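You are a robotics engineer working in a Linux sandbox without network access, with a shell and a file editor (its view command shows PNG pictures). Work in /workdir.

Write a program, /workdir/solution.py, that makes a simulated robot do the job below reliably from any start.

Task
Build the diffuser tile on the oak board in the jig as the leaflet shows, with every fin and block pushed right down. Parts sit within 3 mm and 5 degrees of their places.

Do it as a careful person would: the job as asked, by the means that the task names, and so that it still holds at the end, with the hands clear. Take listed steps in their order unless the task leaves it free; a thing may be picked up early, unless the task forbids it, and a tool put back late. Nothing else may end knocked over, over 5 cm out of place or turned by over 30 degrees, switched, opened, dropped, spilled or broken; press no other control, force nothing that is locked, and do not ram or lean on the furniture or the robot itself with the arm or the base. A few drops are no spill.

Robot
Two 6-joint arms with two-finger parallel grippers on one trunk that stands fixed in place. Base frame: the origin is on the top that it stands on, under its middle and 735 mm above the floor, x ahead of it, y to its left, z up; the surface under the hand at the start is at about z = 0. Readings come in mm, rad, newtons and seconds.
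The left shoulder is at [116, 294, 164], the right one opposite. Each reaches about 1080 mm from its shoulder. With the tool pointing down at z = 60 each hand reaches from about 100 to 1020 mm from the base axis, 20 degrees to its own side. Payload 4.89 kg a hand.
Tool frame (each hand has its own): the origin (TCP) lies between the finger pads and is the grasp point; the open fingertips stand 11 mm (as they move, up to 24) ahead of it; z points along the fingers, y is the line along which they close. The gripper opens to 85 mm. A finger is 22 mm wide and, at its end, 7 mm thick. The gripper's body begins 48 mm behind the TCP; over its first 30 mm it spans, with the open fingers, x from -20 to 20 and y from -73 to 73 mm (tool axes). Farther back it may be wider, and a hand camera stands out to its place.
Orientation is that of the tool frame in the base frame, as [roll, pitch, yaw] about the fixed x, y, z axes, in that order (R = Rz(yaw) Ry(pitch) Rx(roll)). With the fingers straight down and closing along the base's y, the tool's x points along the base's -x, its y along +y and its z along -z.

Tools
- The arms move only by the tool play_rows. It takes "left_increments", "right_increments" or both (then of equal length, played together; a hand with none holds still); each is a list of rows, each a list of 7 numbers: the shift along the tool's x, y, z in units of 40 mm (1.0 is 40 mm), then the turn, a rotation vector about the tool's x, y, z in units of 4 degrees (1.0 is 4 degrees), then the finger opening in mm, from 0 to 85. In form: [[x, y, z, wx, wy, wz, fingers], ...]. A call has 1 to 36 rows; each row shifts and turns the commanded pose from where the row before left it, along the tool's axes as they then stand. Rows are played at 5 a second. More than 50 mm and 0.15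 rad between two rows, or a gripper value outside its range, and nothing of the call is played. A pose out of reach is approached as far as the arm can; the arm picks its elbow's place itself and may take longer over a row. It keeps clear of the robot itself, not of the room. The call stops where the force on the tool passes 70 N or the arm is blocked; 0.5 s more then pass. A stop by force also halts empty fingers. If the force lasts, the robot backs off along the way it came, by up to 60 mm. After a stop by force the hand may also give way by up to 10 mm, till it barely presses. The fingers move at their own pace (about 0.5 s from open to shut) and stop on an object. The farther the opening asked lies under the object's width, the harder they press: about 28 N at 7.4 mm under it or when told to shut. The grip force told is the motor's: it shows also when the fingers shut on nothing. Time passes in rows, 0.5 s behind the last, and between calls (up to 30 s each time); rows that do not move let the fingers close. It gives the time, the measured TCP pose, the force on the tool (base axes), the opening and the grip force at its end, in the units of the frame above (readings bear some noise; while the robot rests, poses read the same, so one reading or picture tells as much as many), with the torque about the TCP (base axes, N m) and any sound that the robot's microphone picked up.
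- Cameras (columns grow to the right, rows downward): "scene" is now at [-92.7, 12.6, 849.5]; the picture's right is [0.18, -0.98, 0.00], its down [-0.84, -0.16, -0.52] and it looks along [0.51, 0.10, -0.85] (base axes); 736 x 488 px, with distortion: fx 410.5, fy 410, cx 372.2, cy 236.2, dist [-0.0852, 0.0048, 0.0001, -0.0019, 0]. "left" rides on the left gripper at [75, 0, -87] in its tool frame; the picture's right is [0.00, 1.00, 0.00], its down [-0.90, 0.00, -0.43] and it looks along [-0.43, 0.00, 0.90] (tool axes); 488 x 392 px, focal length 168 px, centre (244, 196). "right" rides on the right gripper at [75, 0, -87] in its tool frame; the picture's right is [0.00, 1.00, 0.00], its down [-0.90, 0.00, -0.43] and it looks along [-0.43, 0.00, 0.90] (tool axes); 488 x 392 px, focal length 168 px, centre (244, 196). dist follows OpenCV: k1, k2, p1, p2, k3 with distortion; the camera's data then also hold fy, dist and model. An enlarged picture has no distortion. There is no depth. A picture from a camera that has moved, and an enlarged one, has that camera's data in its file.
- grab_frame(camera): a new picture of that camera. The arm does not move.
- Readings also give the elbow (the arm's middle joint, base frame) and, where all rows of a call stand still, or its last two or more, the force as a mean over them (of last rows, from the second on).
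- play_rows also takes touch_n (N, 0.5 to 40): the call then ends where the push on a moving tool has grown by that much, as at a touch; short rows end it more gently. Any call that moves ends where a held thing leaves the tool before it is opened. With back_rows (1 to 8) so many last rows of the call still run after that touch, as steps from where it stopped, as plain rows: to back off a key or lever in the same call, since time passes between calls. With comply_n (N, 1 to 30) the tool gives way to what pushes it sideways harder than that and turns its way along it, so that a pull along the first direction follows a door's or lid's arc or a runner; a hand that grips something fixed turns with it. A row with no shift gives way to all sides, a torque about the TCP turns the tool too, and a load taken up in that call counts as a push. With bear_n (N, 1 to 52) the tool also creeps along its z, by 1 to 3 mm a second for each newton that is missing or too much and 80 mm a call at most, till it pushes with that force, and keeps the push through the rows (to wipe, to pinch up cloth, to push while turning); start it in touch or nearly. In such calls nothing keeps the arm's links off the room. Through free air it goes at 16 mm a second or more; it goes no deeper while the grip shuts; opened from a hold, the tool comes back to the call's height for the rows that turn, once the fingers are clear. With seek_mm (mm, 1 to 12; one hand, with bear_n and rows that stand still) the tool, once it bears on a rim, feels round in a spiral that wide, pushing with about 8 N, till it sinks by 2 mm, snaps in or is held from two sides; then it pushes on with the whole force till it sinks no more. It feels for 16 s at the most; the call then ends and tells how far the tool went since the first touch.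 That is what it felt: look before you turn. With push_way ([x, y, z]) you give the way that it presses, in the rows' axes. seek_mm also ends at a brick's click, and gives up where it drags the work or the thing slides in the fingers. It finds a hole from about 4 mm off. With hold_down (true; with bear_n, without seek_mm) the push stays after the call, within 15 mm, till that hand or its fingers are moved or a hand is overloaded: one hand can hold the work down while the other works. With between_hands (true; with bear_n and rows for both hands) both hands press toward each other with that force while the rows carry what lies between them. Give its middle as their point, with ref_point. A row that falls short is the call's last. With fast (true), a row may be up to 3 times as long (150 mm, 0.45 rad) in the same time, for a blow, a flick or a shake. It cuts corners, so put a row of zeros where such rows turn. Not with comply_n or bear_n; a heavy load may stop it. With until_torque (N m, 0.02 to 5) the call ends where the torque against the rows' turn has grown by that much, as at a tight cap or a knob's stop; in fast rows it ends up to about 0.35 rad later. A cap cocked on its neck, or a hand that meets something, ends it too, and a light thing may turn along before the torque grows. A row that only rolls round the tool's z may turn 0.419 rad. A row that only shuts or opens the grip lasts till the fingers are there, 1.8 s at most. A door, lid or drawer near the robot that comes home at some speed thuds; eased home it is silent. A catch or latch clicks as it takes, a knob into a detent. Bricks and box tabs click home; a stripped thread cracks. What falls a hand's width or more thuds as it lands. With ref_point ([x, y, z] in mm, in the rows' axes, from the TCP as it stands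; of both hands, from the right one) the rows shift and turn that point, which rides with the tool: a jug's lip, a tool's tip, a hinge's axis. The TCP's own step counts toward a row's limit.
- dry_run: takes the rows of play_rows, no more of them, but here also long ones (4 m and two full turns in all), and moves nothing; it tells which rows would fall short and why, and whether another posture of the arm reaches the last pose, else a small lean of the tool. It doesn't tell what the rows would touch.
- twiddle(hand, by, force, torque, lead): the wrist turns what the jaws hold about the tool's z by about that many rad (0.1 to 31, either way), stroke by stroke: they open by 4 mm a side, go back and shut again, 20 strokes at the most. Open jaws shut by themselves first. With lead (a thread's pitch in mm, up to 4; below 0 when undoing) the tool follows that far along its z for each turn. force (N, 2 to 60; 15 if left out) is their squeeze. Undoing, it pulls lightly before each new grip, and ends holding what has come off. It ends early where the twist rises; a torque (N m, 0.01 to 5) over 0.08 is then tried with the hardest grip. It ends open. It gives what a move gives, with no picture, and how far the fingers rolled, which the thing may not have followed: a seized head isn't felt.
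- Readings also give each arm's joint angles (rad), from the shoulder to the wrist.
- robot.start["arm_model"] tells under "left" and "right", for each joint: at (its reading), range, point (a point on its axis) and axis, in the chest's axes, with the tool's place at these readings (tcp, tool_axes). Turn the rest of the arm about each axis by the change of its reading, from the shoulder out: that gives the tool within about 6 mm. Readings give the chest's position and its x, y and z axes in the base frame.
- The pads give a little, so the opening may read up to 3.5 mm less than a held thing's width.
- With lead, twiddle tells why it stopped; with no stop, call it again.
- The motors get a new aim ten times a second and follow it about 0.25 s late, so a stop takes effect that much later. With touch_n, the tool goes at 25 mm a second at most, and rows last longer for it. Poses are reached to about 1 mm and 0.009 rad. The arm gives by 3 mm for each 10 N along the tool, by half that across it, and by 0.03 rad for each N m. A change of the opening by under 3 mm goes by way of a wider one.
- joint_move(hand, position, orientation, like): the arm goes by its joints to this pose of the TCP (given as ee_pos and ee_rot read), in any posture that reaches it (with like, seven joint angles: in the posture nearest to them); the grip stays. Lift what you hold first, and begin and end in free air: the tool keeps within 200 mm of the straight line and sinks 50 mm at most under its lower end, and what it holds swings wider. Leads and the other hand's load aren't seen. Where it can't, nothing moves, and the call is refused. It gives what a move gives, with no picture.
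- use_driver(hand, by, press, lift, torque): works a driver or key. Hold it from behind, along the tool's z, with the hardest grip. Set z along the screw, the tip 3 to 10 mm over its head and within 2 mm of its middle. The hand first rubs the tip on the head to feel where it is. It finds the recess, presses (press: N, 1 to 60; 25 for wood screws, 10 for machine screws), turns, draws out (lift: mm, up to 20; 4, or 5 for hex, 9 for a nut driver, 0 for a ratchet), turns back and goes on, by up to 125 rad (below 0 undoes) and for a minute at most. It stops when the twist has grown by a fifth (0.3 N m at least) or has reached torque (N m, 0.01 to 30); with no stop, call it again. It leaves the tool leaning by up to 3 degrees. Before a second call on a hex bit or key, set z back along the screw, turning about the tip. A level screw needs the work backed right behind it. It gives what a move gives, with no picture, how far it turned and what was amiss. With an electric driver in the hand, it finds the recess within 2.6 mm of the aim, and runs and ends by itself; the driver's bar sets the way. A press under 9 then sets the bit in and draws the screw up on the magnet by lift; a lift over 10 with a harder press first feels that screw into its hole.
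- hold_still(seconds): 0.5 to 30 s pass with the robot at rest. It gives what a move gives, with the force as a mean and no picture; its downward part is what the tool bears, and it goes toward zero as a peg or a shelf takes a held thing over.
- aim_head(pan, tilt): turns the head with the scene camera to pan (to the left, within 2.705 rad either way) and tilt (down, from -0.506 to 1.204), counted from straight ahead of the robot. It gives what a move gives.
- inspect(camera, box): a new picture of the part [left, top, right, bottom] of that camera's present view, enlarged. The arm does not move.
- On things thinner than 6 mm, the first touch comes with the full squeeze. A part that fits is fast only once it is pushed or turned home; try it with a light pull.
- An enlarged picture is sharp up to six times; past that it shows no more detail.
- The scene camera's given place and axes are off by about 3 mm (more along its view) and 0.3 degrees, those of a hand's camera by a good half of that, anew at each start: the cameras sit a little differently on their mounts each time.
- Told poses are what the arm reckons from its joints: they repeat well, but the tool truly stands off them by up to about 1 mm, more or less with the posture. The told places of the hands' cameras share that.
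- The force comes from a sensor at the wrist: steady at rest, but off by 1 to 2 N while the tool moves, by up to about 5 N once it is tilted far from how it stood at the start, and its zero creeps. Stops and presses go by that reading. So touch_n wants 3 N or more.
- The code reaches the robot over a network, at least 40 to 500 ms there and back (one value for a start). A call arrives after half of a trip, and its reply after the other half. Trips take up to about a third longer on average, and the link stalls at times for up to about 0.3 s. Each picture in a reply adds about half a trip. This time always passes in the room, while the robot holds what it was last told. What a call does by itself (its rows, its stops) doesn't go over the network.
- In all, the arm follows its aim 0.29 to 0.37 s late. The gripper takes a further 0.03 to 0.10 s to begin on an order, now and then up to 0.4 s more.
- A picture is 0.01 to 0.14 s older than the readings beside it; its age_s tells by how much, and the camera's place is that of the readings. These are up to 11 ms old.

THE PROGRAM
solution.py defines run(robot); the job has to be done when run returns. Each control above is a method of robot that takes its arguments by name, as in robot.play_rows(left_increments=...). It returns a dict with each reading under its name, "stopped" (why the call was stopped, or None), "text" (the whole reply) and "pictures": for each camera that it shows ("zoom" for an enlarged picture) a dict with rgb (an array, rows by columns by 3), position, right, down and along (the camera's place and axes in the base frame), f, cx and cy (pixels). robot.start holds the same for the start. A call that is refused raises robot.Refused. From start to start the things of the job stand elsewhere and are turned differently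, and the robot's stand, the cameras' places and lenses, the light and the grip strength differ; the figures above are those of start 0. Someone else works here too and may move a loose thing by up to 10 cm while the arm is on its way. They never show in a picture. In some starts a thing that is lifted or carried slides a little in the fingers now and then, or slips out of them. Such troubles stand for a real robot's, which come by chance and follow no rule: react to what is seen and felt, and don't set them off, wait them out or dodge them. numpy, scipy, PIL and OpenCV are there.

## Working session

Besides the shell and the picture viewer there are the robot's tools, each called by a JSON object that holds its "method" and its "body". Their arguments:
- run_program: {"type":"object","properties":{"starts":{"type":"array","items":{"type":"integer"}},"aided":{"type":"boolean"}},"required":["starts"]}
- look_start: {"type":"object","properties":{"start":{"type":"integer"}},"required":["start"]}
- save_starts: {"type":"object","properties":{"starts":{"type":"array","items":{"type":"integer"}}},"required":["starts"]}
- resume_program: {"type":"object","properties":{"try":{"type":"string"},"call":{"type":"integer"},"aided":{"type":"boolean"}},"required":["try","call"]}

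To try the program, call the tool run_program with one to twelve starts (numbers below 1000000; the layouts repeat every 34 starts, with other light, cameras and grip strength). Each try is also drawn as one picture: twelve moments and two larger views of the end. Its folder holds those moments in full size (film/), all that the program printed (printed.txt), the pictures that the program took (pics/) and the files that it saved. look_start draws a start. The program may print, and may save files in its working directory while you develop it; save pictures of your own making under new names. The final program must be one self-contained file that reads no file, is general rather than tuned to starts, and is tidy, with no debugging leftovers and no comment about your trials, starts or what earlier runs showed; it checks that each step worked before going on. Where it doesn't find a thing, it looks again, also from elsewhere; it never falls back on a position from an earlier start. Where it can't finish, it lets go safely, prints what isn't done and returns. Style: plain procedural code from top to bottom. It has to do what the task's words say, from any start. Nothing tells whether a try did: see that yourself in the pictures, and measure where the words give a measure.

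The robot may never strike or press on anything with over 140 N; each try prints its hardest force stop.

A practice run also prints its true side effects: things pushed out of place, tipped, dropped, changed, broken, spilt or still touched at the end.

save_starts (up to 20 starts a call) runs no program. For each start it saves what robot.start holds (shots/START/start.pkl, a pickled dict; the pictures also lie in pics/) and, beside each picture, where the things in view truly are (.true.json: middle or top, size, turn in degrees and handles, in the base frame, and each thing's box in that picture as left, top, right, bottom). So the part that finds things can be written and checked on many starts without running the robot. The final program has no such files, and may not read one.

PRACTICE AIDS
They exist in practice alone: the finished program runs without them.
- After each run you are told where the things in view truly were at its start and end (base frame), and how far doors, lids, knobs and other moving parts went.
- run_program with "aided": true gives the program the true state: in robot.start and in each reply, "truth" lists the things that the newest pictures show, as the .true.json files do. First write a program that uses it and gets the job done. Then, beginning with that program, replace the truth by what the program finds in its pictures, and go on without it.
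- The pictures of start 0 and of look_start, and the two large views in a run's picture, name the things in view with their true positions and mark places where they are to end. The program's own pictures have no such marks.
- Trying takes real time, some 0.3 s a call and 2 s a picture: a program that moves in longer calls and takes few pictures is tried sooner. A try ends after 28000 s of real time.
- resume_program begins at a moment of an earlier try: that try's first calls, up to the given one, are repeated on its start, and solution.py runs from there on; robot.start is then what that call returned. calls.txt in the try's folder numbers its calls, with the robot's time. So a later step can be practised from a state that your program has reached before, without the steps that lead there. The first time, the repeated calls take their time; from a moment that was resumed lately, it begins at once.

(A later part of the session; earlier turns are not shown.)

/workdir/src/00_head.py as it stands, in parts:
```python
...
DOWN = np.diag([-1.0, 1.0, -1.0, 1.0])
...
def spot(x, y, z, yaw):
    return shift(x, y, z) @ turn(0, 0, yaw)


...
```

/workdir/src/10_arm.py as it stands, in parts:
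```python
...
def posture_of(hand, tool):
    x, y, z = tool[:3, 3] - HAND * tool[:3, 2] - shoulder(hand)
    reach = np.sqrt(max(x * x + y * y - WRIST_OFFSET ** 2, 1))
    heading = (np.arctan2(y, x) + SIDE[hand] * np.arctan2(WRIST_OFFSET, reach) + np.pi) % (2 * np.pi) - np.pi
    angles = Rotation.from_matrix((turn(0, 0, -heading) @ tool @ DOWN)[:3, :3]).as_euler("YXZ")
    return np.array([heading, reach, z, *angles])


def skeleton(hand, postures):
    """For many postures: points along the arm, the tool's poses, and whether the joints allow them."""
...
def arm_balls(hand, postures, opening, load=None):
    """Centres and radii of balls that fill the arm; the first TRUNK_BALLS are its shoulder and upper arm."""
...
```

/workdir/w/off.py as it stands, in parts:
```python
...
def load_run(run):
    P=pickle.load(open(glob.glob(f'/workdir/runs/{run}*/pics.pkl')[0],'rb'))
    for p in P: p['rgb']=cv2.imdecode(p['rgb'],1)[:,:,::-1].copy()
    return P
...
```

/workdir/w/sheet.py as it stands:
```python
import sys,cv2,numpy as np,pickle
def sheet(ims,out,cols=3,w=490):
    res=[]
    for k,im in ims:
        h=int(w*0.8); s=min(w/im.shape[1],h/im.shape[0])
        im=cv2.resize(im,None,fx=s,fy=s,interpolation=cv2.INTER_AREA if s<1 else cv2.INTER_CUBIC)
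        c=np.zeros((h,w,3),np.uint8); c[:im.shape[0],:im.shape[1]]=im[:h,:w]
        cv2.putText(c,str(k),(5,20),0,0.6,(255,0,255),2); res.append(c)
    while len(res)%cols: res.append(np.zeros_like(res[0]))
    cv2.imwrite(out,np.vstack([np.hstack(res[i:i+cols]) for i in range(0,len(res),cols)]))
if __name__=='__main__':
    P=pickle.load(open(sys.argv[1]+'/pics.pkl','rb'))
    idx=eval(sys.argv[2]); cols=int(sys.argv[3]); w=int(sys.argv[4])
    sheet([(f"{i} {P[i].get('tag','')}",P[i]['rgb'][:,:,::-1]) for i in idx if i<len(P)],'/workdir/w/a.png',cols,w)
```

```bash
cd /workdir && cat runs/013_start68/log.txt | cut -c1-220
```

```text
[ 26   60.6] survey board (530.8,76.2,0.0,-179.7) leaf ['(196.4,-167.2,0.0,0.3)', '(828.8,-139.0,0.0,178.9)'] b(770.9,175.4,6.0,153.7) w(392.2,207.9,6.0,98.2) y(141.7,302.6,0.0,56.7) y(838.1,258.5,0.0,-0.6) y(934.6,16.4,
[ 37  103.3] calibrate left board (528.8,75.2,-1.0,179.9) mount [ 79.1  -1.8 -95.2]
[ 39  105.4] look_closely #15 l b(723.9,78.9,6.0,154.0) err[ 0.9 -0.1  0. ] 0
[ 43  115.5] play l (723.9,78.9,135.9,-26.0)  true-held [-0.9  0.3 -0.5] tilt 0 z[86.0, 132.0]
[ 43  115.5] grasp l birch (723.9,78.9,55.9,-26.0) tilt 0 open 28 gap 6 w 6.0 
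[ 44  120.9] play l (528.7,4.7,144.9,179.9)  true-held [-2.3  0.1 -0.2] tilt 1 z[92.0, 140.0]
[ 45  122.0] play l (528.7,4.7,144.9,179.9)  true-held [-2.5  0.  -0.4] tilt 1 z[94.0, 142.0]
[ 46  122.0] measure_load #16 (array([ 2.7, -0. ,  2.4, -0.7]), np.float64(0.8035714285714286)) true-held [-5.1  0.  -2.9] tilt 1 z[94.0, 142.0]
[ 47  123.8] play l (531.6,4.6,77.3,179.9)  true-held [-4.9 -0.6 -2.8] tilt 0 z[27.0, 75.0]
[ 48  125.9] play l (532.0,4.7,61.3,179.7)  true-held [-4.7 -0.5 -3.1] tilt 2 z[12.0, 64.0]
[ 48  125.9] push left 3.0 f [-2.9  1.7  7.3]
[ 56  138.6] SETBACK in press_home the birch fin 1 is not right down [('left', '(528.7,4.7,130.0,179.7)', 0.0)]
[ 61  143.4] look_closely #17 l b(509.8,4.6,9.0,-0.2) err[-24.2   0.6  -6. ] -0
[ 65  153.3] play l (509.8,4.6,138.9,179.8)  true-held [-23.6  -0.2  -6.9] tilt 2 z[92.0, 144.0]
[ 65  153.3] grasp l birch (509.8,4.6,58.9,179.8) tilt 0 open 28 gap 16 w 6.0 
[ 66  154.5] play l (528.7,4.7,144.9,179.9)  true-held [-23.3  -0.7  -6.9] tilt 2 z[98.0, 150.0]
[ 67  155.6] play l (528.7,4.7,144.9,179.9)  true-held [-23.2  -0.5  -7.1] tilt 2 z[99.0, 151.0]
[ 68  155.6] measure_load #18 (array([ 2.4, -0. ,  0.2, -0.2]), np.float64(0.5535714285714286)) true-held [-25.6  -0.5  -7.3] tilt 2 z[99.0, 151.0]
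[ 69  157.4] play l (531.2,4.6,75.1,179.9)  true-held [-25.9  -0.6  -6.5] tilt 2 z[29.0, 80.0]
[ 70  159.5] play l (531.4,4.7,59.1,179.8)  true-held [-26.3  -0.4  -6.6] tilt 2 z[13.0, 65.0]
[ 70  159.5] push left 0.6 f [-1.2 -1.1  0.9]
[ 78  171.8] SETBACK in press_home the birch fin 1 is not right down [('left', '(528.7,4.7,130.0,179.8)', 0.0)]
[ 82  175.4] look_closely #19 l b(509.9,4.4,9.0,0.2) err[-45.1   0.4  -6. ] 0
[ 86  185.0] play l (509.9,4.4,138.9,-179.8)  true-held [-44.    0.1  -6.3] tilt 2 z[92.0, 145.0]
[ 86  185.0] grasp l birch (509.9,4.4,58.9,-179.8) tilt 0 open 28 gap 16 w 6.0 
[ 87  186.3] play l (528.7,4.7,144.9,179.9)  true-held [-44.1  -0.2  -5.9] tilt 2 z[98.0, 151.0]
[ 88  186.3] measure_load #20 (array([ 2.4, -0.1,  0.1, -0.1]), np.float64(0.625)) true-held [-46.5  -0.2  -6. ] tilt 2 z[98.0, 151.0]
[ 89  188.1] play l (531.2,4.6,75.1,179.9)  true-held [-46.   -0.1  -6.8] tilt 2 z[28.0, 81.0]
[ 90  190.1] play l (531.3,4.5,59.1,179.7)  true-held [-46.1  -0.2  -6.1] tilt 3 z[13.0, 66.0]
[ 90  190.1] push left 0.8 f [-0.8 -0.1  1.3]
[ 98  202.1] SETBACK in press_home the birch fin 1 is not right down [('left', '(528.7,4.7,130.0,179.7)', 0.0)]
[103  206.9] look_closely #21 l b(509.6,4.3,9.0,-0.1) err[-65.4   0.3  -7. ] -0
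[107  215.8] play l (509.6,4.3,138.9,179.9)  true-held [-65.4  -0.2  -7.4] tilt 3 z[92.0, 146.0]
[107  215.8] grasp l birch (509.6,4.3,58.9,179.9) tilt 0 open 28 gap 16 w 6.0 
[108  217.1] play l (528.7,4.7,144.9,179.9)  true-held [-65.2  -0.   -7.7] tilt 3 z[98.0, 152.0]
[109  217.1] measure_load #22 (array([ 6.3, -0.9, 60.2, -0.4]), np.float64(0.42857142857142855)) true-held [-71.4  -0.  -67.9] tilt 3 z[98.0, 152.0]
[110  218.5] play l (535.6,4.6,135.1,179.9)  true-held [-71.5  -0.6 -67.4] tilt 3 z[88.0, 142.0]
[111  220.6] play l (535.7,4.5,119.1,-180.0)  true-held [-71.9  -0.6 -67.4] tilt 3 z[72.0, 126.0]
[111  220.6] push left -0.1 f [-1.1 -0.4 -0.8]
[116  230.5] SETBACK in press_home the birch fin 1 is not right down [('left', '(528.7,4.7,130.0,-180.0)', 0.0)]
[120  234.1] look_closely #23 l b(509.4,4.1,9.0,0.1) err[-81.6 -28.9  11. ] -9
[123  241.0] SETBACK in grasp the fingers did not close on the birch part [('left', '(509.4,4.1,58.9,-179.9)', 0.0)]
[129  252.4] look_closely #24 l NOT SEEN birch(509.4,4.1,9.0,0.1){'name': 'birch fin', 'centre': [591.0, 33.0, 21.0], 'size': [167.0, 6.0, 46.0], 'yaw': 9.0, 'tilt': 90, 'foot_top_z': [18.0, 24.0]}
[131  258.0] look_closely #25 l b(738.3,111.9,6.0,-26.0) err[-0.7  0.9  0. ] 0
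[135  267.7] play l (738.3,111.9,135.9,154.0)  true-held [-1.1 -0.1 -0.3] tilt 0 z[86.0, 132.0]
[135  267.7] grasp l birch (738.3,111.9,55.9,154.0) tilt 0 open 28 gap 7 w 6.0 
[136  270.2] play l (528.7,4.7,144.9,179.9)  true-held [-0.3 -0.1  0.2] tilt 0 z[95.0, 141.0]
[137  270.2] measure_load #26 (array([ 2.4,  0. ,  0.2, -0.2]), np.float64(0.8214285714285714)) true-held [-2.7 -0.1 -0.1] tilt 0 z[95.0, 141.0]
[138  272.0] play l (531.2,4.6,75.2,179.9)  true-held [-3.  -0.5 -0.3] tilt 1 z[24.0, 72.0]
[139  273.7] play l (531.4,4.2,73.8,179.9) touch true-held [-2.9 -0.1 -0.4] tilt 0 z[24.0, 70.0]
[140  275.1] play l (531.4,4.0,73.7,179.9) touch true-held [-2.9  0.1 -0.5] tilt 0 z[24.0, 70.0]
[140  275.1] push left 14.5 f [ 0.4 -0.8  1.8]
[141  277.6] play l (531.4,4.0,144.9,179.9)  true-held [-3.3 -0.3 -0.6] tilt 0 z[94.0, 141.0]
[142  277.6] measure_load #27 (array([ 0.9, -0.1,  0.2, -0.2]), np.float64(0.8214285714285714)) true-held [-4.1 -0.3 -0.8] tilt 0 z[94.0, 141.0]
[143  279.4] play l (532.1,4.6,75.3,179.9)  true-held [-4.3 -0.1 -0.5] tilt 1 z[24.0, 72.0]
[144  280.4] play l (532.1,4.6,75.3,179.9)  true-held [-4.2 -0.2 -0.7] tilt 1 z[24.0, 72.0]
[145  282.0] play l (532.4,4.8,73.9,179.9) touch true-held [-3.8 -0.8 -0.5] tilt 0 z[24.0, 71.0]
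[146  283.5] play l (532.7,4.7,73.8,-180.0) touch true-held [-3.5 -0.7 -0.6] tilt 0 z[24.0, 71.0]
[146  283.5] push left 14.5 f [-0.7  0.5  1.4]
[147  285.9] play l (532.7,4.7,144.9,-180.0)  true-held [-3.7 -0.4 -1. ] tilt 1 z[94.0, 142.0]
[148  285.9] measure_load #28 (array([ 0.2, -0.1,  0. , -0.1]), np.float64(0.7857142857142857)) true-held [-3.8 -0.4 -1. ] tilt 1 z[94.0, 142.0]
[149  287.7] play l (534.3,4.6,75.4,179.9)  true-held [-4.8 -0.2 -0.9] tilt 1 z[24.0, 73.0]
[150  289.3] play l (534.3,4.9,74.2,-180.0) touch true-held [-4.3  0.1 -0.2] tilt 1 z[23.0, 71.0]
[151  290.8] play l (534.7,4.6,74.1,-179.9) touch true-held [-3.9 -0.6 -0.3] tilt 1 z[23.0, 71.0]
[151  290.8] push left 14.7 f [-0.2 -0.2  1.3]
[152  293.2] play l (534.7,4.6,144.9,-179.9)  true-held [-4.4  0.1 -0.3] tilt 1 z[94.0, 143.0]
[153  293.2] measure_load #29 (array([ 0.4, -0.1,  0. , -0.1]), np.float64(0.75)) true-held [-4.7  0.1 -0.4] tilt 1 z[94.0, 142.0]
[154  295.0] play l (530.7,4.6,75.4,179.9)  true-held [-4.6 -0.3 -0.7] tilt 1 z[24.0, 72.0]
[155  296.7] play l (530.8,4.1,74.0,-179.9) touch true-held [-4.1 -0.1 -0.5] tilt 1 z[24.0, 71.0]
[156  298.1] play l (531.1,4.1,73.9,-179.9) touch true-held [-3.9 -0.1 -0.6] tilt 1 z[23.0, 71.0]
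[156  298.1] push left 14.5 f [-0.6  0.   1.8]
[157  300.6] play l (531.1,4.1,144.9,-179.9)  true-held [-4.3  0.2 -0.7] tilt 1 z[94.0, 142.0]
[158  300.6] measure_load #30 (array([-1.5, -0.1,  0.1, -0.1]), np.float64(0.7857142857142857)) true-held [-2.8  0.2 -0.7] tilt 1 z[94.0, 142.0]
[159  302.4] play l (531.2,6.6,75.5,179.9)  true-held [-2.8  0.  -0.9] tilt 1 z[25.0, 73.0]
[160  303.4] play l (531.2,6.6,75.5,179.9)  true-held [-2.8 -0.8 -0.9] tilt 1 z[25.0, 73.0]
[161  305.0] play l (531.0,6.1,74.0,-179.9) touch true-held [-2.4 -0.1 -0.5] tilt 0 z[24.0, 71.0]
[162  306.4] play l (531.0,5.9,73.8,-179.8) touch true-held [-3.3  0.1 -0.7] tilt 0 z[24.0, 70.0]
[162  306.4] push left 14.3 f [-0.3 -0.2  1.2]
[163  308.9] play l (531.0,5.9,144.9,-179.8)  true-held [-3.3  0.  -1. ] tilt 1 z[94.0, 142.0]
[164  308.9] measure_load #31 (array([ 0. , -0.1, -0.1, -0.1]), np.float64(0.8214285714285714)) true-held [-2.3  0.  -0.8] tilt 1 z[94.0, 142.0]
[165  310.8] play l (531.2,2.6,75.4,179.9)  true-held [-2.6 -0.1 -1.1] tilt 1 z[24.0, 73.0]
[166  312.5] play l (531.4,2.7,74.0,179.7) touch true-held [-3.3 -0.7 -0.5] tilt 1 z[23.0, 71.0]
[167  314.0] play l (531.4,2.7,73.9,179.7) touch true-held [-3.1 -0.7 -0.6] tilt 0 z[23.0, 71.0]
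[167  314.0] push left 14.5 f [-0.9  0.   2. ]
[168  316.4] play l (531.4,2.7,144.9,179.7)  true-held [-2.9 -0.6 -0.7] tilt 1 z[94.0, 143.0]
[168  316.4] SETBACK in insert the birch fin 1 does not go in [('left', '(531.4,2.7,144.9,179.7)', 6.0)]
[169  317.5] play l (531.4,2.7,150.0,179.7)  true-held [-2.8 -0.7 -0.9] tilt 1 z[98.0, 147.0]
[170  320.8] play l (591.5,315.1,130.4,179.7)  true-held [-2.5  0.1 -1.1] tilt 1 z[78.0, 127.0]
[171  321.9] play l (591.5,315.1,130.4,179.7)  true-held [-2.5  0.6 -0.1] tilt 1 z[80.0, 127.0]
[172  323.4] play l (591.5,315.1,75.4,179.7)  true-held [-3.5 -0.2 -1.2] tilt 1 z[25.0, 72.0]
[173  326.5] play l (591.8,315.0,49.7,179.7) touch true-held [-3.5 -0.2 -0.8] tilt 0 z[0.0, 46.0]
```

View /workdir/runs/013_start95/film.png

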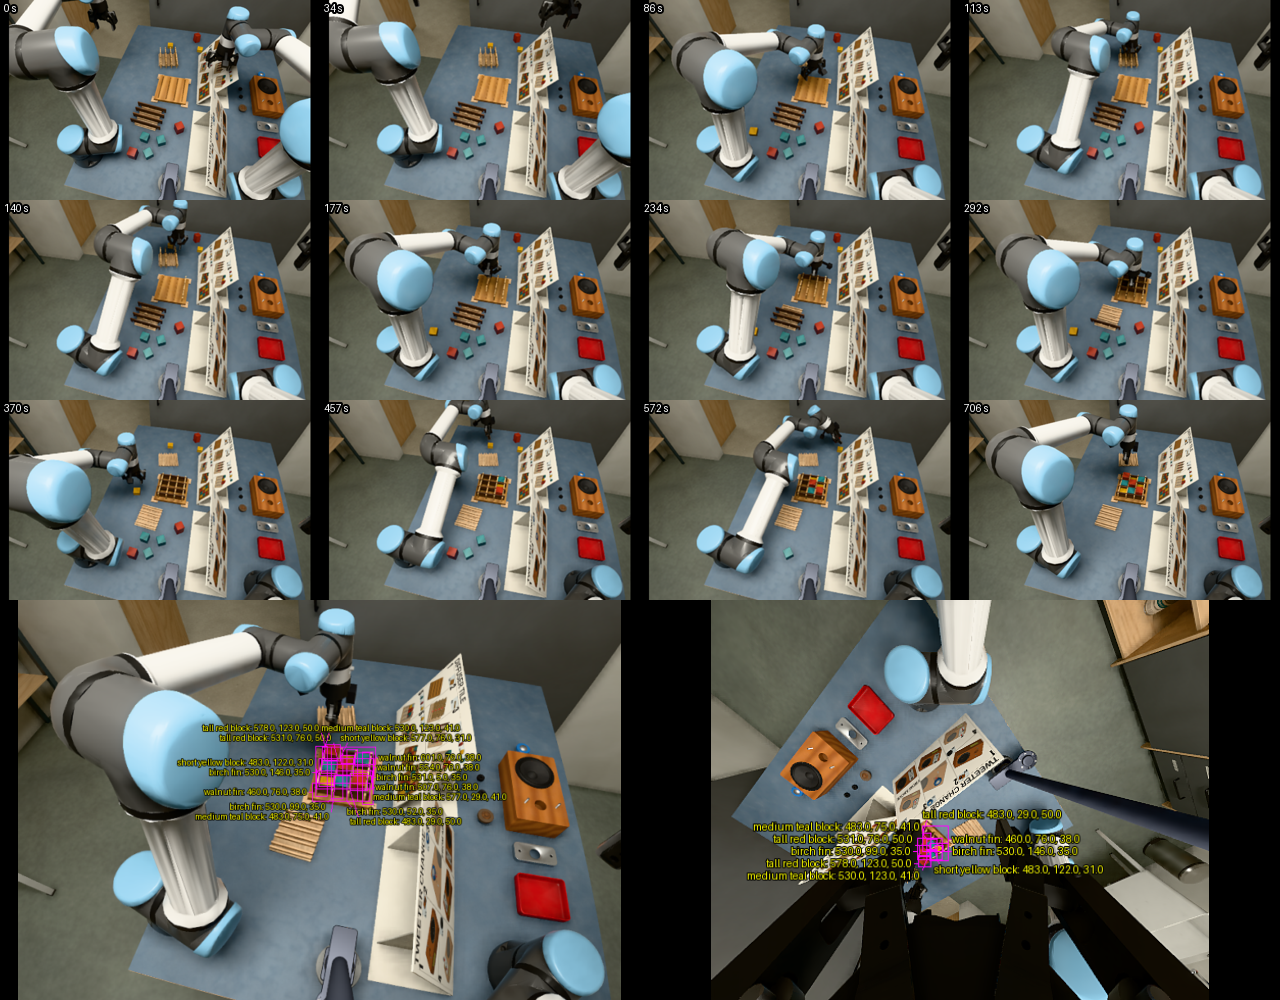

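```bash
cd /workdir && grep -v " play " runs/013_start95/log.txt | cut -c1-170
```

```text
[ 27   58.2] survey board (531.2,77.1,0.0,179.6) leaf ['(666.8,-165.2,0.0,-177.7)', '(198.8,-168.4,0.0,0.3)'] b(799.6,92.5,6.0,12.8) w(370.3,165.6,6.0,84.0) y(191.3,332.1
[ 40  102.0] calibrate left board (529.9,74.9,0.1,-179.9) mount [ 75.6  -1.4 -87.2]
[ 43  107.2] look_closely #15 l b(790.3,127.1,6.0,13.1) err[0.3 0.1 0. ] 0
[ 47  116.3] grasp l birch (790.3,127.1,55.9,-166.9) tilt 0 open 28 gap 7 w 6.0 
[ 50  119.7] measure_load #16 (array([ 0.3,  0. ,  2.6, -1.1]), np.float64(0.9464285714285714)) true-held [-0.8 -0.3 -2.6] tilt 0 z[96.0, 143.0]
[ 52  123.1] push left 3.6 f [-2.7  0.7  6.5]
[ 54  125.6] measure_load #17 (array([-0.2,  0. ,  0.2, -0.3]), np.float64(1.0)) true-held [-0.7  0.2 -3.1] tilt 1 z[96.0, 144.0]
[ 56  129.0] push left -0.0 f [0.4 0.3 0.5]
[ 61  135.7] press_home birch fin 1 -0.1
[ 63  138.3] look_closely #18 l b(798.5,91.9,6.0,13.1) err[-0.5 -0.1 -0. ] 0
[ 67  147.0] grasp l birch (798.5,91.9,55.9,-166.9) tilt 0 open 28 gap 11 w 6.0 
[ 70  150.3] measure_load #19 (array([ 0.4,  0. ,  2.3, -0.9]), np.float64(1.0)) true-held [-0.3  0.7 -2.7] tilt 0 z[96.0, 142.0]
[ 72  153.7] push left 0.9 f [-0.3 -0.5  1.6]
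[ 77  160.5] press_home birch fin 2 0.1
[ 81  164.8] look_closely #20 l b(782.2,161.9,6.0,13.0) err[ 0.2 -0.1  0. ] -0
[ 86  174.5] grasp l birch (782.2,161.9,55.9,-167.0) tilt 0 open 28 gap 7 w 6.0 
[ 89  177.7] measure_load #21 (array([-0.2,  0. ,  2.1, -1.8]), np.float64(0.9821428571428571)) true-held [-0.1 -0.  -2.8] tilt 0 z[95.0, 142.0]
[ 91  181.0] push left 1.2 f [-0.6  0.5  3.6]
[ 96  187.8] press_home birch fin 3 -0.1
[ 98  190.2] look_closely #22 l b(774.5,197.0,6.0,13.1) err[0.5 0.  0. ] 0
[102  198.9] grasp l birch (774.5,197.0,55.9,-166.9) tilt 0 open 28 gap 11 w 6.0 
[105  201.9] measure_load #23 (array([ 0.4, -0. ,  1. , -1.9]), np.float64(1.0)) true-held [-0.4 -0.2 -1.7] tilt 0 z[96.0, 143.0]
[107  205.3] push left 2.6 f [-0.9 -0.1  4. ]
[112  212.0] press_home birch fin 4 0.1
[114  215.4] look_closely #24 l w(370.8,165.1,6.0,84.2) err[-0.2  0.1  0. ] 0
[119  225.3] grasp l walnut (370.8,165.1,49.9,-95.8) tilt 0 open 28 gap 5 w 6.0 
[121  227.4] measure_load #25 (array([-0.4, -0.1, -0. ,  0.1]), np.float64(0.875)) true-held [-0.  -0.4  0.2] tilt 0 z[96.0, 137.0]
[123  232.8] push left 2.2 f [-0.2  0.   1.8]
[128  240.1] press_home walnut fin 1 0.0
[131  243.3] look_closely #26 l w(335.2,169.1,6.0,84.1) err[0.2 0.1 0. ] 0
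[135  252.4] grasp l walnut (335.2,169.1,49.9,-95.9) tilt 0 open 28 gap 5 w 6.0 
[138  255.4] measure_load #27 (array([ 0.5, -0.1, -0.1,  0.1]), np.float64(0.8571428571428571)) true-held [-1.3  0.2  0.8] tilt 0 z[96.0, 137.0]
[140  260.8] push left 2.4 f [-1.4  0.1  5.3]
[145  268.1] press_home walnut fin 2 -0.1
[148  271.6] look_closely #28 l w(299.4,172.5,6.0,84.2) err[-0.6 -0.5 -0. ] 0
[152  280.4] grasp l walnut (299.4,172.5,49.9,-95.8) tilt 0 open 28 gap 5 w 6.0 
[154  282.6] measure_load #29 (array([ 0.2,  0.1,  2.5, -0.6]), np.float64(0.7321428571428571)) true-held [-0.2 -0.3 -2.6] tilt 0 z[96.0, 136.0]
[156  287.8] push left 1.2 f [ 0.  -0.3  0.2]
[161  294.5] press_home walnut fin 3 0.2
[164  297.8] look_closely #30 l w(263.5,176.5,6.0,84.1) err[-0.5  0.5 -0. ] 0
[168  306.0] grasp l walnut (263.5,176.5,49.9,-95.9) tilt 0 open 28 gap 5 w 6.0 
[171  309.1] measure_load #31 (array([-0.4, -0.1, -0.1,  0.1]), np.float64(0.8035714285714286)) true-held [0.1 0.4 0. ] tilt 0 z[96.0, 136.0]
[173  314.2] push left 1.9 f [-0.9  0.4  4.9]
[178  321.8] press_home walnut fin 4 -0.3
[183  338.7] look_closely #32 r y(193.0,333.7,0.0,98.8) err[-740.   179.7    0. ] 2
[187  350.0] grasp r yellow (193.0,333.7,35.5,-81.2) tilt 0 open 70 gap 19 w 40.0 RELAY
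[197  371.9] look_closely #33 l y(468.8,283.8,0.0,11.5) err[-464.2  129.8    0. ] 4
[201  380.2] grasp l yellow (468.8,283.8,35.5,-168.5) tilt 0 open 62 gap 16 w 40.0 
[204  385.1] measure_load #34 (array([-0.3,  0. ,  0.9, -0.1]), np.float64(0.8333333333333334)) true-held [-100.3  403.    94.5] tilt 0 z[0.0, 26.0]
[206  388.2] push left -0.0 f [-0.2 -0.4 -0.1]
[211  396.4] press_home yellow block of the back row 0.1
[214  400.1] look_closely #35 l t(190.0,161.5,0.0,-8.9) err[-1.   1.5  0. ] 0
[218  408.3] grasp l teal (190.0,161.5,55.5,81.1) tilt 0 open 62 gap 22 w 40.0 
[221  412.1] measure_load #36 (array([-2.8,  0.4,  2.9, -0.7]), np.float64(0.7777777777777778)) true-held [ 1.7  0.2 -3.3] tilt 0 z[95.0, 142.0]
[223  416.8] push left 0.8 f [-0.4 -2.9  0.8]
[228  423.8] press_home teal block of the back row 0.3
[231  427.4] look_closely #37 l r(273.5,-2.8,0.0,33.4) err[ 0.5  0.2 -0. ] -1
[235  435.6] grasp l red (273.5,-2.8,73.5,33.4) tilt 0 open 62 gap 12 w 40.0 
[237  438.1] measure_load #38 (array([-2. ,  0.2,  2.4, -0.8]), np.float64(0.6612903225806451)) true-held [ 1.5  0.4 -2.5] tilt 0 z[96.0, 160.0]
[239  443.3] push left 0.6 f [ 0.3 -2.4  0.2]
[244  449.9] press_home red block of the back row 0.2
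[247  456.7] look_closely #39 l y(932.4,153.4,0.0,5.0) err[-0.6 -0.6  0. ] -2
[251  466.9] grasp l yellow (931.9,159.2,34.7,95.0) tilt 15 open 70 gap 17 w 40.0 RELAY
[258  478.7] look_closely #40 l y(650.1,285.5,0.0,2.1) err[0.1 0.5 0. ] 0
[262  487.2] grasp l yellow (650.1,285.5,35.5,92.1) tilt 0 open 62 gap 16 w 40.0 
[264  489.5] measure_load #41 (array([-2.1,  0.1,  3.1,  0.8]), np.float64(0.7619047619047619)) true-held [ 2.1  0.6 -2.9] tilt 0 z[96.0, 122.0]
[266  492.9] push left 0.2 f [-0.1 -0.3  0.1]
[271  500.6] press_home yellow block of the middle row 0.1
[273  503.8] look_closely #42 l t(191.0,77.4,0.0,26.5) err[0.  1.4 0. ] -2
[277  512.8] grasp l teal (191.0,77.4,55.5,26.5) tilt 0 open 62 gap 26 w 40.3 
[279  516.0] measure_load #43 (array([-0.5, -0.2, -0.1,  0. ]), np.float64(0.5185185185185185)) true-held [ 0.7 -0.1  0. ] tilt 0 z[96.0, 142.0]
[281  520.4] push left -0.0 f [-0.1 -0.4  0. ]
[286  527.3] press_home teal block of the middle row 0.1
[289  531.1] look_closely #44 l r(98.5,195.7,0.0,89.2) err[ 0.5 -0.3  0. ] 4
[293  539.3] grasp l red (98.5,195.7,73.5,89.2) tilt 0 open 62 gap 25 w 40.0 
[296  543.6] measure_load #45 (array([-2.2,  0. ,  4.9,  1. ]), np.float64(0.7580645161290323)) true-held [ 2.   0.4 -3.1] tilt 0 z[94.0, 159.0]
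[298  548.7] push left 0.4 f [-0.5 -0.8  0. ]
[303  555.3] press_home red block of the middle row 0.1
[306  565.0] look_closely #46 l NOT SEEN yellow(934.7,-69.5,0.0,-7.0){'name': 'short yellow block', 'centre': [934.0, -70.0, 13.0], 'size': [40.0, 40.0, 26.0], 'yaw': 175
[308  572.4] look_closely #47 l y(933.4,-72.0,0.0,86.4) err[-0.6 -2.   0. ] 1
[313  582.6] grasp l yellow (932.1,-56.1,28.9,94.4) tilt 45 open 70 gap 4 w 40.0 RELAY
[321  596.5] look_closely #48 l y(711.0,12.6,0.0,9.3) err[0.  0.6 0. ] 0
[325  604.6] grasp l yellow (711.0,12.6,35.5,99.3) tilt 0 open 62 gap 16 w 40.0 
[328  608.3] measure_load #49 (array([-1.6,  0.3,  2.3,  1. ]), np.float64(0.7142857142857143)) true-held [ 2.  -0.3 -2.9] tilt 0 z[96.0, 122.0]
[330  611.6] push left 0.5 f [0.1 0.  0.2]
[335  619.6] press_home yellow block of the front row 0.1
[338  623.7] look_closely #50 l t(115.4,125.4,0.0,40.3) err[0.4 1.4 0. ] 1
[343  633.3] grasp l teal (115.4,125.4,55.5,40.3) tilt 0 open 62 gap 36 w 40.0 
[346  637.5] measure_load #51 (array([-3.6,  0.3,  4. ,  0.3]), np.float64(0.9259259259259259)) true-held [ 1.9  0.2 -3.4] tilt 0 z[96.0, 142.0]
[348  642.4] push left -0.2 f [-0.4 -0.4 -0.3]
[353  648.9] press_home teal block of the front row 0.3
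[357  656.0] look_closely #52 l r(1043.8,-37.5,0.0,32.2) err[-1.2 -0.5  0. ] -2
[361  665.4] grasp l red (1031.2,-22.6,62.2,130.2) tilt 60 open 70 gap 12 w 40.0 RELAY
[368  681.0] look_closely #53 l r(681.4,284.2,0.0,52.5) err[0.4 0.2 0. ] 3
[372  689.1] grasp l red (681.4,284.2,73.5,142.5) tilt 0 open 62 gap 50 w 40.0 
[375  692.4] measure_load #54 (array([-1.4,  0.2,  2.7,  0.6]), np.float64(0.7580645161290323)) true-held [ 1.5  0.4 -3.1] tilt 0 z[96.0, 160.0]
[377  697.5] push left 0.7 f [ 0.2 -0.9 -0.6]
[382  704.1] press_home red block of the front row 0.1
```

```bash
cd /workdir && grep -v " play " runs/013_start71/log.txt | cut -c1-170 | tail -32; tail -8 runs/013_start71/log.txt | cut -c1-200; echo;  grep -v " play " runs/013_start93/log.txt | cut -c1-250; tail -32 runs/013_start93/calls.txt | cut -c1-200
```

```text
[128  256.8] grasp l walnut (269.4,-161.1,49.9,-160.7) tilt 0 open 28 gap 5 w 5.9 
[130  259.4] measure_load #26 (array([0.4, 0.1, 0.1, 0. ]), np.float64(0.8571428571428571)) true-held [0.4 0.4 0.5] tilt 0 z[96.0, 137.0]
[132  265.1] push left 2.0 f [-1.3  1.5  7.9]
[137  272.8] press_home walnut fin 2 -0.5
[141  277.6] look_closely #27 l w(281.2,-195.6,6.0,19.1) err[ 0.2 -0.6  0. ] 0
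[145  286.9] grasp l walnut (281.2,-195.6,49.9,-160.9) tilt 0 open 28 gap 5 w 5.9 
[148  290.3] measure_load #28 (array([ 0.1,  0.1,  1. , -0.4]), np.float64(0.7142857142857143)) true-held [-0.9  0.1 -1.8] tilt 1 z[97.0, 138.0]
[150  295.8] push left 0.8 f [-0.9  0.5  0.5]
[155  303.0] press_home walnut fin 3 -0.1
[158  306.7] look_closely #29 l w(293.3,-229.5,6.0,19.4) err[ 0.3 -0.5  0. ] 0
[162  316.1] grasp l walnut (293.3,-229.5,49.9,-160.6) tilt 0 open 28 gap 5 w 5.9 
[164  318.3] measure_load #30 (array([ 0.3,  0.1,  0.2, -0.1]), np.float64(0.7857142857142857)) true-held [-0.4  0.3  0.7] tilt 0 z[96.0, 136.0]
[166  324.0] push left 2.3 f [-0.8  0.9  7.2]
[171  331.8] press_home walnut fin 4 -0.5
[175  337.4] look_closely #31 l y(216.1,-332.6,0.0,-14.3) err[ 0.1  0.4 -0. ] -0
[179  346.3] grasp l yellow (216.1,-332.6,35.5,165.7) tilt 0 open 62 gap 16 w 40.0 
[182  351.1] measure_load #32 (array([-1.6,  0.4,  4. ,  0.2]), np.float64(0.8571428571428571)) true-held [ 1.8 -0.2 -3.5] tilt 1 z[96.0, 122.0]
[184  354.8] push left 0.1 f [ 0.6 -0.5  1. ]
[189  363.0] press_home yellow block of the back row -0.3
[193  368.4] look_closely #33 l t(306.3,-310.7,0.0,22.3) err[ 0.3 -0.7  0. ] 0
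[197  377.2] grasp l teal (306.3,-310.7,55.5,112.3) tilt 0 open 62 gap 34 w 40.0 
[199  381.0] measure_load #34 (array([-1.6,  0.5,  2.6,  0.4]), np.float64(0.9074074074074074)) true-held [ 2.5 -0.  -2.9] tilt 0 z[96.0, 142.0]
[201  385.9] push left -0.3 f [ 0.  -0.2  0. ]
[206  392.9] press_home teal block of the back row -0.3
[208  396.1] look_closely #35 l NOT SEEN red(432.8,-237.3,0.0,5.4){'name': 'tall red block', 'centre': [431.0, -237.0, 32.0], 'size': [40.0, 40.0, 64.0], 'yaw': -85.0, 't
[210  399.2] look_closely #36 l r(264.2,-418.4,0.0,55.1) err[-0.8 -0.4  0. ] -3
[215  408.7] grasp l red (264.2,-418.4,73.5,145.1) tilt 0 open 62 gap 45 w 40.0 
[218  413.6] measure_load #37 (array([-2.9,  0.3,  3.5,  0.7]), np.float64(0.8548387096774194)) true-held [ 2.2  0.2 -3.7] tilt 0 z[96.0, 160.0]
[220  419.1] push left 0.5 f [ 0.7  0.  -0.2]
[225  426.1] press_home red block of the back row -0.2
[228  432.9] look_closely #38 l y(291.8,447.4,0.0,15.7) err[-0.2  0.4  0. ] 1
[231  439.7] SETBACK in grasp the fingers did not close on the yellow part [('left', '(292.4,447.4,49.7,-74.1)', 0.0)]
[218  413.6] measure_load #37 (array([-2.9,  0.3,  3.5,  0.7]), np.float64(0.8548387096774194)) true-held [ 2.2  0.2 -3.7] tilt 0 z[96.0, 160.0]
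[219  414.9] play l (368.7,-17.2,143.1,-179.9)  true-held [ 1.8 -0.2 -3.1] tilt 1 z[69.0, 134.0]
[220  419.1] play l (368.8,-17.1,93.1,-179.9)  true-held [ 1.7  0.3 -3.4] tilt 1 z[20.0, 84.0]
[220  419.1] push left 0.5 f [ 0.7  0.  -0.2]
[225  426.1] press_home red block of the back row -0.2
[228  432.9] look_closely #38 l y(291.8,447.4,0.0,15.7) err[-0.2  0.4  0. ] 1
[231  439.7] SETBACK in grasp the fingers did not close on the yellow part [('left', '(292.4,447.4,49.7,-74.1)', 0.0)]
[232  440.9] SETBACK in play stopped in row 3 (left hand): the held thing left the tool; the commanded pose is now the measured one [('left', '(291.5,447.1,60.2,-74.0)', 0.0)]

[ 28   64.0] survey board (468.1,-174.5,0.0,0.5) leaf ['(320.0,54.8,0.0,-6.5)', '(809.6,63.8,0.0,179.7)'] b(260.9,-136.2,6.0,163.5) w(721.2,-272.8,6.0,100.6) y(67.3,-116.3,0.0,38.8) y(846.8,-401.4,0.0,83.4) t(698.9,-112.5,0.0,70.3) t(861.1,-132.5,0.0
[ 40  106.2] calibrate right board (470.1,-174.6,-0.1,-0.0) mount [ 75.7   0.5 -84.7]
[ 43  109.6] look_closely #14 r b(260.9,-137.1,6.0,164.0) err[-0.1 -0.1  0. ] 0
[ 47  119.0] grasp r birch (260.9,-137.1,55.9,-16.0) tilt 0 open 28 gap 6 w 6.1 
[ 49  121.1] measure_load #15 (array([ 0.2, -0. ,  1.7, -0.7]), np.float64(0.875)) true-held [ 0.2 -0.2 -0.6] tilt 0 z[95.0, 142.0]
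[ 52  126.2] push left 1.8 f [ 0.  -0.8  3.3]
[ 57  133.6] press_home birch fin 1 -0.1
[ 60  136.9] look_closely #16 r b(251.2,-171.9,6.0,164.0) err[0.2 0.1 0. ] -0
[ 65  147.6] grasp r birch (251.2,-171.9,55.9,-16.0) tilt 0 open 28 gap 6 w 6.1 
[ 69  152.0] measure_load #17 (array([ 0.5, -0. ,  0.4, -0.3]), np.float64(1.0)) true-held [-1.2 -0.2 -1. ] tilt 0 z[96.0, 142.0]
[ 72  156.9] push left 1.2 f [0.3 0.  3.4]
[ 77  164.4] press_home birch fin 2 -0.2
66 149.9 s play_rows
67 150.9 s play_rows
68 152.0 s play_rows
69 152.2 s inspect
70 153.8 s play_rows
71 154.8 s play_rows
72 156.9 s play_rows
73 158.7 s play_rows
74 159.9 s play_rows
75 161.6 s play_rows
76 163.2 s play_rows
77 164.4 s play_rows
78 167.4 s play_rows
79 168.5 s play_rows
80 169.7 s play_rows
81 171.6 s play_rows
82 172.7 s play_rows
83 173.7 s play_rows
84 178.2 s play_rows
85 179.2 s play_rows
86 180.3 s play_rows
87 182.7 s play_rows
88 183.7 s play_rows
89 184.8 s play_rows
90 187.5 s play_rows
91 188.6 s play_rows
92 189.6 s play_rows
93 191.7 s play_rows
94 192.8 s play_rows
95 193.8 s play_rows
96 194.9 s play_rows
97 197.1 s play_rows
```

```bash
cd /workdir && tail -22 runs/013_start93/log.txt | cut -c1-250; ls runs/013_start93 runs/013_start93/film
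```

```text
[ 52  126.2] play r (469.9,-104.1,61.5,-0.2)  true-held [ 0.1  0.3 -1.3] tilt 0 z[12.0, 59.0]
[ 52  126.2] push left 1.8 f [ 0.  -0.8  3.3]
[ 57  133.6] press_home birch fin 1 -0.1
[ 60  136.9] look_closely #16 r b(251.2,-171.9,6.0,164.0) err[0.2 0.1 0. ] -0
[ 65  147.6] play r (251.2,-171.9,135.9,-16.0)  true-held [-0.3  0.  -0.8] tilt 0 z[86.0, 132.0]
[ 65  147.6] grasp r birch (251.2,-171.9,55.9,-16.0) tilt 0 open 28 gap 6 w 6.1 
[ 66  149.9] play r (470.1,-151.1,145.8,-0.0)  true-held [-0.4 -0.2 -0.5] tilt 0 z[95.0, 141.0]
[ 67  150.9] play r (470.1,-151.1,145.8,-0.0)  true-held [ 0.1 -0.1 -0.2] tilt 0 z[96.0, 142.0]
[ 68  152.0] play r (470.1,-151.1,145.8,-0.0)  true-held [-0.7 -0.2 -0.5] tilt 0 z[96.0, 142.0]
[ 69  152.0] measure_load #17 (array([ 0.5, -0. ,  0.4, -0.3]), np.float64(1.0)) true-held [-1.2 -0.2 -1. ] tilt 0 z[96.0, 142.0]
[ 70  153.8] play r (469.5,-151.1,76.3,-0.0)  true-held [-0.5 -0.2 -1.2] tilt 0 z[26.0, 73.0]
[ 71  154.8] play r (469.5,-151.1,76.3,-0.0)  true-held [-1.3  0.5 -1. ] tilt 0 z[26.0, 74.0]
[ 72  156.9] play r (469.7,-150.7,60.3,0.2)  true-held [-0.4  0.1 -0.9] tilt 0 z[12.0, 58.0]
[ 72  156.9] push left 1.2 f [0.3 0.  3.4]
[ 77  164.4] press_home birch fin 2 -0.2
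[ 78  167.4] SETBACK in play stopped in row 7 (right hand): the arm was blocked (upper arm on something outside); the commanded pose is now the measured one [('right', '(267.1,-200.8,133.2,-15.5)', 40.0)]
[ 81  171.6] SETBACK in play stopped in row 2 (right hand): the arm was blocked (upper arm on something outside); the commanded pose is now the measured one [('right', '(276.5,-204.2,147.3,-15.6)', 40.0)]
[ 84  178.2] SETBACK in play stopped in row 15 (right hand): the arm was blocked (upper arm on something outside); the commanded pose is now the measured one [('right', '(270.5,-205.5,140.1,-107.4)', 40.0)]
[ 87  182.7] SETBACK in play stopped in row 4 (right hand): the arm was blocked (upper arm on something outside); the commanded pose is now the measured one [('right', '(275.1,-212.8,144.8,-124.7)', 40.0)]
[ 90  187.5] SETBACK in play stopped in row 6 (right hand): the arm was blocked (upper arm on something outside); the commanded pose is now the measured one [('right', '(272.5,-209.4,142.0,-155.6)', 40.0)]
[ 93  191.7] SETBACK in play stopped in row 3 (right hand): the arm was blocked (upper arm on something outside); the commanded pose is now the measured one [('right', '(277.2,-217.1,144.9,-164.0)', 40.0)]
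[ 97  197.1] SETBACK in play stopped in row 2 (right hand): the arm was blocked (upper arm on something outside); the commanded pose is now the measured one [('right', '(289.7,-217.6,181.4,-164.0)', 40.0)]
runs/013_start93:
calls.txt
film
film.png
log.txt
pics
pics.pkl
printed.txt
solution.py

runs/013_start93/film:
00_0s.png
01_16s.png
02_32s.png
03_52s.png
04_80s.png
05_90s.png
06_112s.png
07_126s.png
08_144s.png
09_162s.png
10_183s.png
11_197s.png
```

View /workdir/runs/013_start93/film.png

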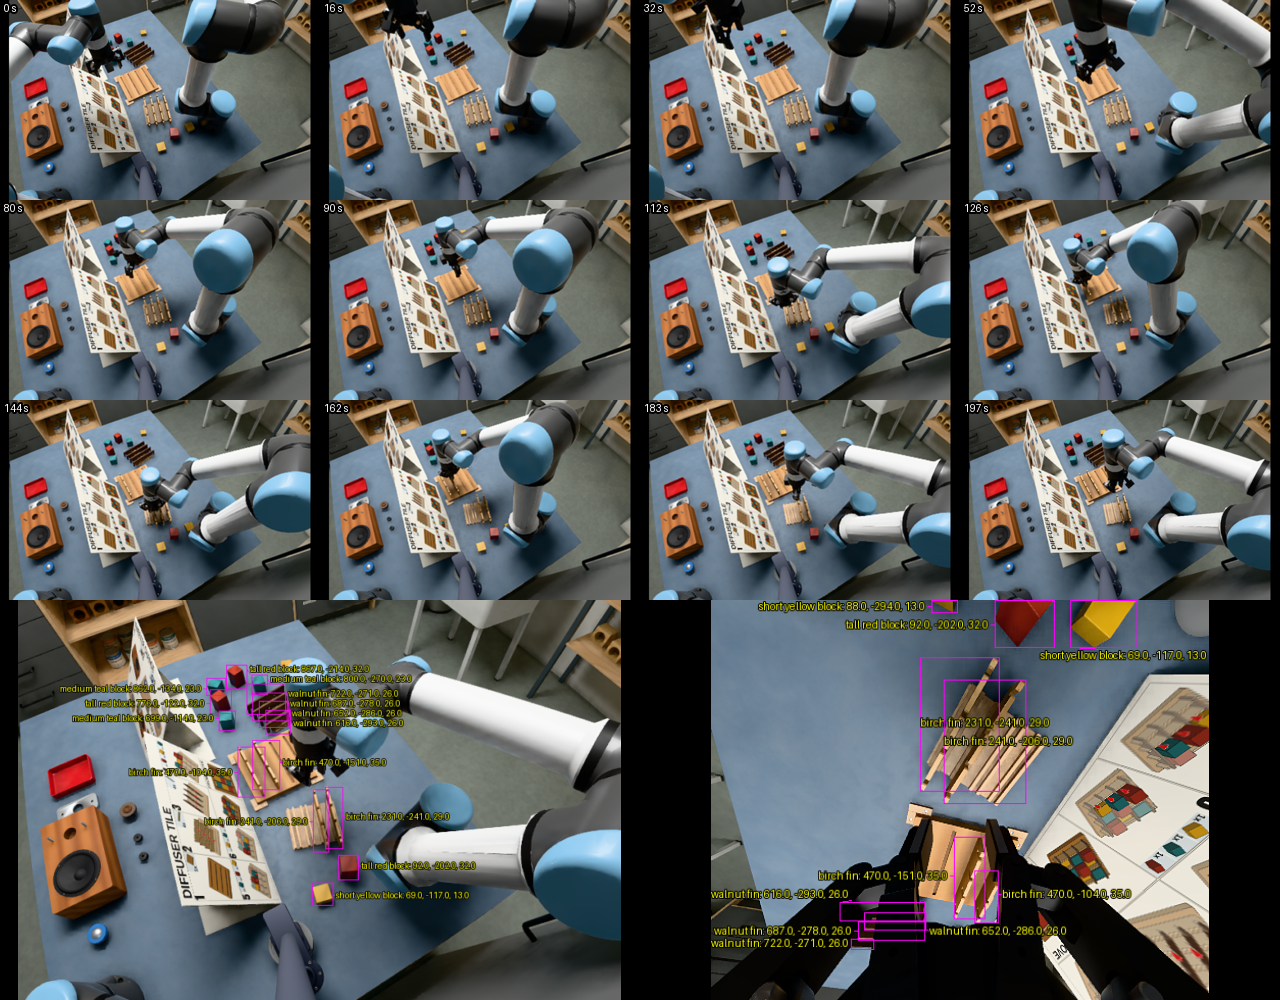

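```bash
cd /workdir/w && cat > t10.py <<'E'
from off import *
for x,y,z,yaw in ((267.1,-200.8,133.2,-15.5),(276.5,-204.2,147.3,-15.6),(270.5,-205.5,140.1,-107.4),(289.7,-217.6,181.4,-164),(251.2,-171.9,135.9,-16),(251.2,-171.9,55.9,-16),(241,-206,136,-16),(231,-241,136,-16),(231,-241,56,-16)):
    T=spot(x,y,z,np.radians(yaw)+np.pi)@DOWN
    p=posture_of('right',T)
    c,r,a=arm_balls('right',p[None],40)
    pts=skeleton('right',p[None])[0]
    print(p, 'elbow',pts[2][0],pts[3][0],'minx',(c[0,:,0]-r).min().round(), 'miny',(c[0,:,1]-r).min().round())
E
python3 t10.py; cat ../runs/013_start93/printed.txt | head -3
```

```text
[  0.4 270.2 211.2   0.    0.    2.5] elbow [-158.1 -353.4  548.3] [-112.8 -476.3  548.3] minx -212.0 miny -536.0
[  0.3 274.7 225.3   0.    0.    2.5] elbow [-158.9 -349.1  547.1] [-116.4 -473.   547.1] minx -213.0 miny -533.0
[  0.3 269.  218.1   0.    0.    0.9] elbow [-162.1 -350.7  545.5] [-119.3 -474.6  545.5] minx -216.0 miny -535.0
[  0.3 275.3 259.4   0.    0.    0. ] elbow [-168.7 -340.   539.4] [-133.8 -466.2  539.4] minx -223.0 miny -526.0
[  0.5 283.1 213.9   0.    0.    2.4] elbow [-151.1 -372.9  555. ] [ -91.6 -489.5  555. ] minx -205.0 miny -550.0
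[  0.5 283.1 133.9   0.    0.    2.4] elbow [ -82.6 -337.9  579.4] [ -23.  -454.5  579.4] minx -137.0 miny -515.0
[  0.4 246.2 214.    0.    0.    2.5] elbow [-190.2 -369.1  530.7] [-142.8 -491.2  530.7] minx -244.0 miny -551.0
[  0.2 208.1 214.    0.    0.    2.6] elbow [-230.7 -348.   495.6] [-200.  -475.4  495.6] minx -285.0 miny -535.0
[  0.2 208.1 134.    0.    0.    2.6] elbow [-168.4 -333.1  538.1] [-137.8 -460.4  538.1] minx -222.0 miny -520.0
birch fin 3: stopped in row 7 (right hand): the arm was blocked (upper arm on something outside); the commanded pose is now the measured one
birch fin 3: stopped in row 2 (right hand): the arm was blocked (upper arm on something outside); the commanded pose is now the measured one
birch fin 3: stopped in row 15 (right hand): the arm was blocked (upper arm on something outside); the commanded pose is now the measured one
```

View /workdir/runs/013_start93/film/10_183s.png

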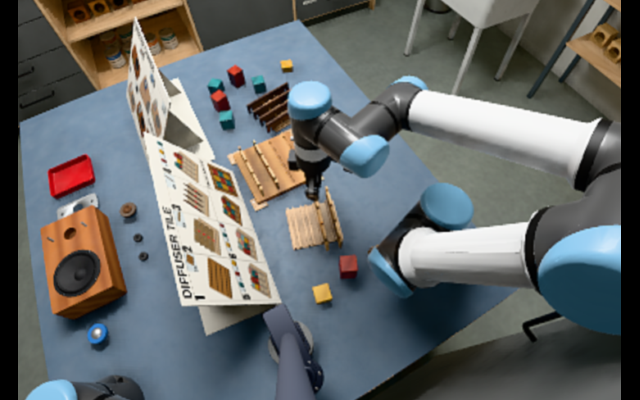

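```bash
cd /workdir/w && cat > v1.py <<'E'
from off import *
import sys
P=load_run(sys.argv[1])
idx=eval(sys.argv[2])
for k in idx: print(k,P[k]['hand'],np.array(P[k]['r'][P[k]['hand']+'_ee_pos']),np.degrees(P[k]['r'][P[k]['hand']+'_ee_rot']))
sheet([(k,P[k]['rgb'][:,:,::-1]) for k in idx],'/workdir/w/o.png',int(sys.argv[3]),int(sys.argv[4]))
E
python3 v1.py 013_start93 "range(0,9)" 3 488
```

```text
0 left [384.4 -49.5 479.6] [179.8   0.  -55.5]
1 left [384.2 -49.6 479.4] [ 179.9    0.  -136.2]
2 left [384.5 -48.7 479.8] [-179.9    0.   138.4]
3 left [384.3 -48.8 479.5] [-179.9   -0.2   52.1]
4 right [ 510.1 -627.6  480.7] [179.9   0.1 -54.2]
5 right [ 510.  -627.5  480.4] [-180.     0.1 -134.7]
6 right [ 509.8 -627.5  480.1] [-179.9    0.1  139.5]
7 right [ 510.  -627.6  479.9] [179.8   0.   53.6]
8 right [ 473.  -265.1  400.3] [179.7  -0.2  96.9]
```

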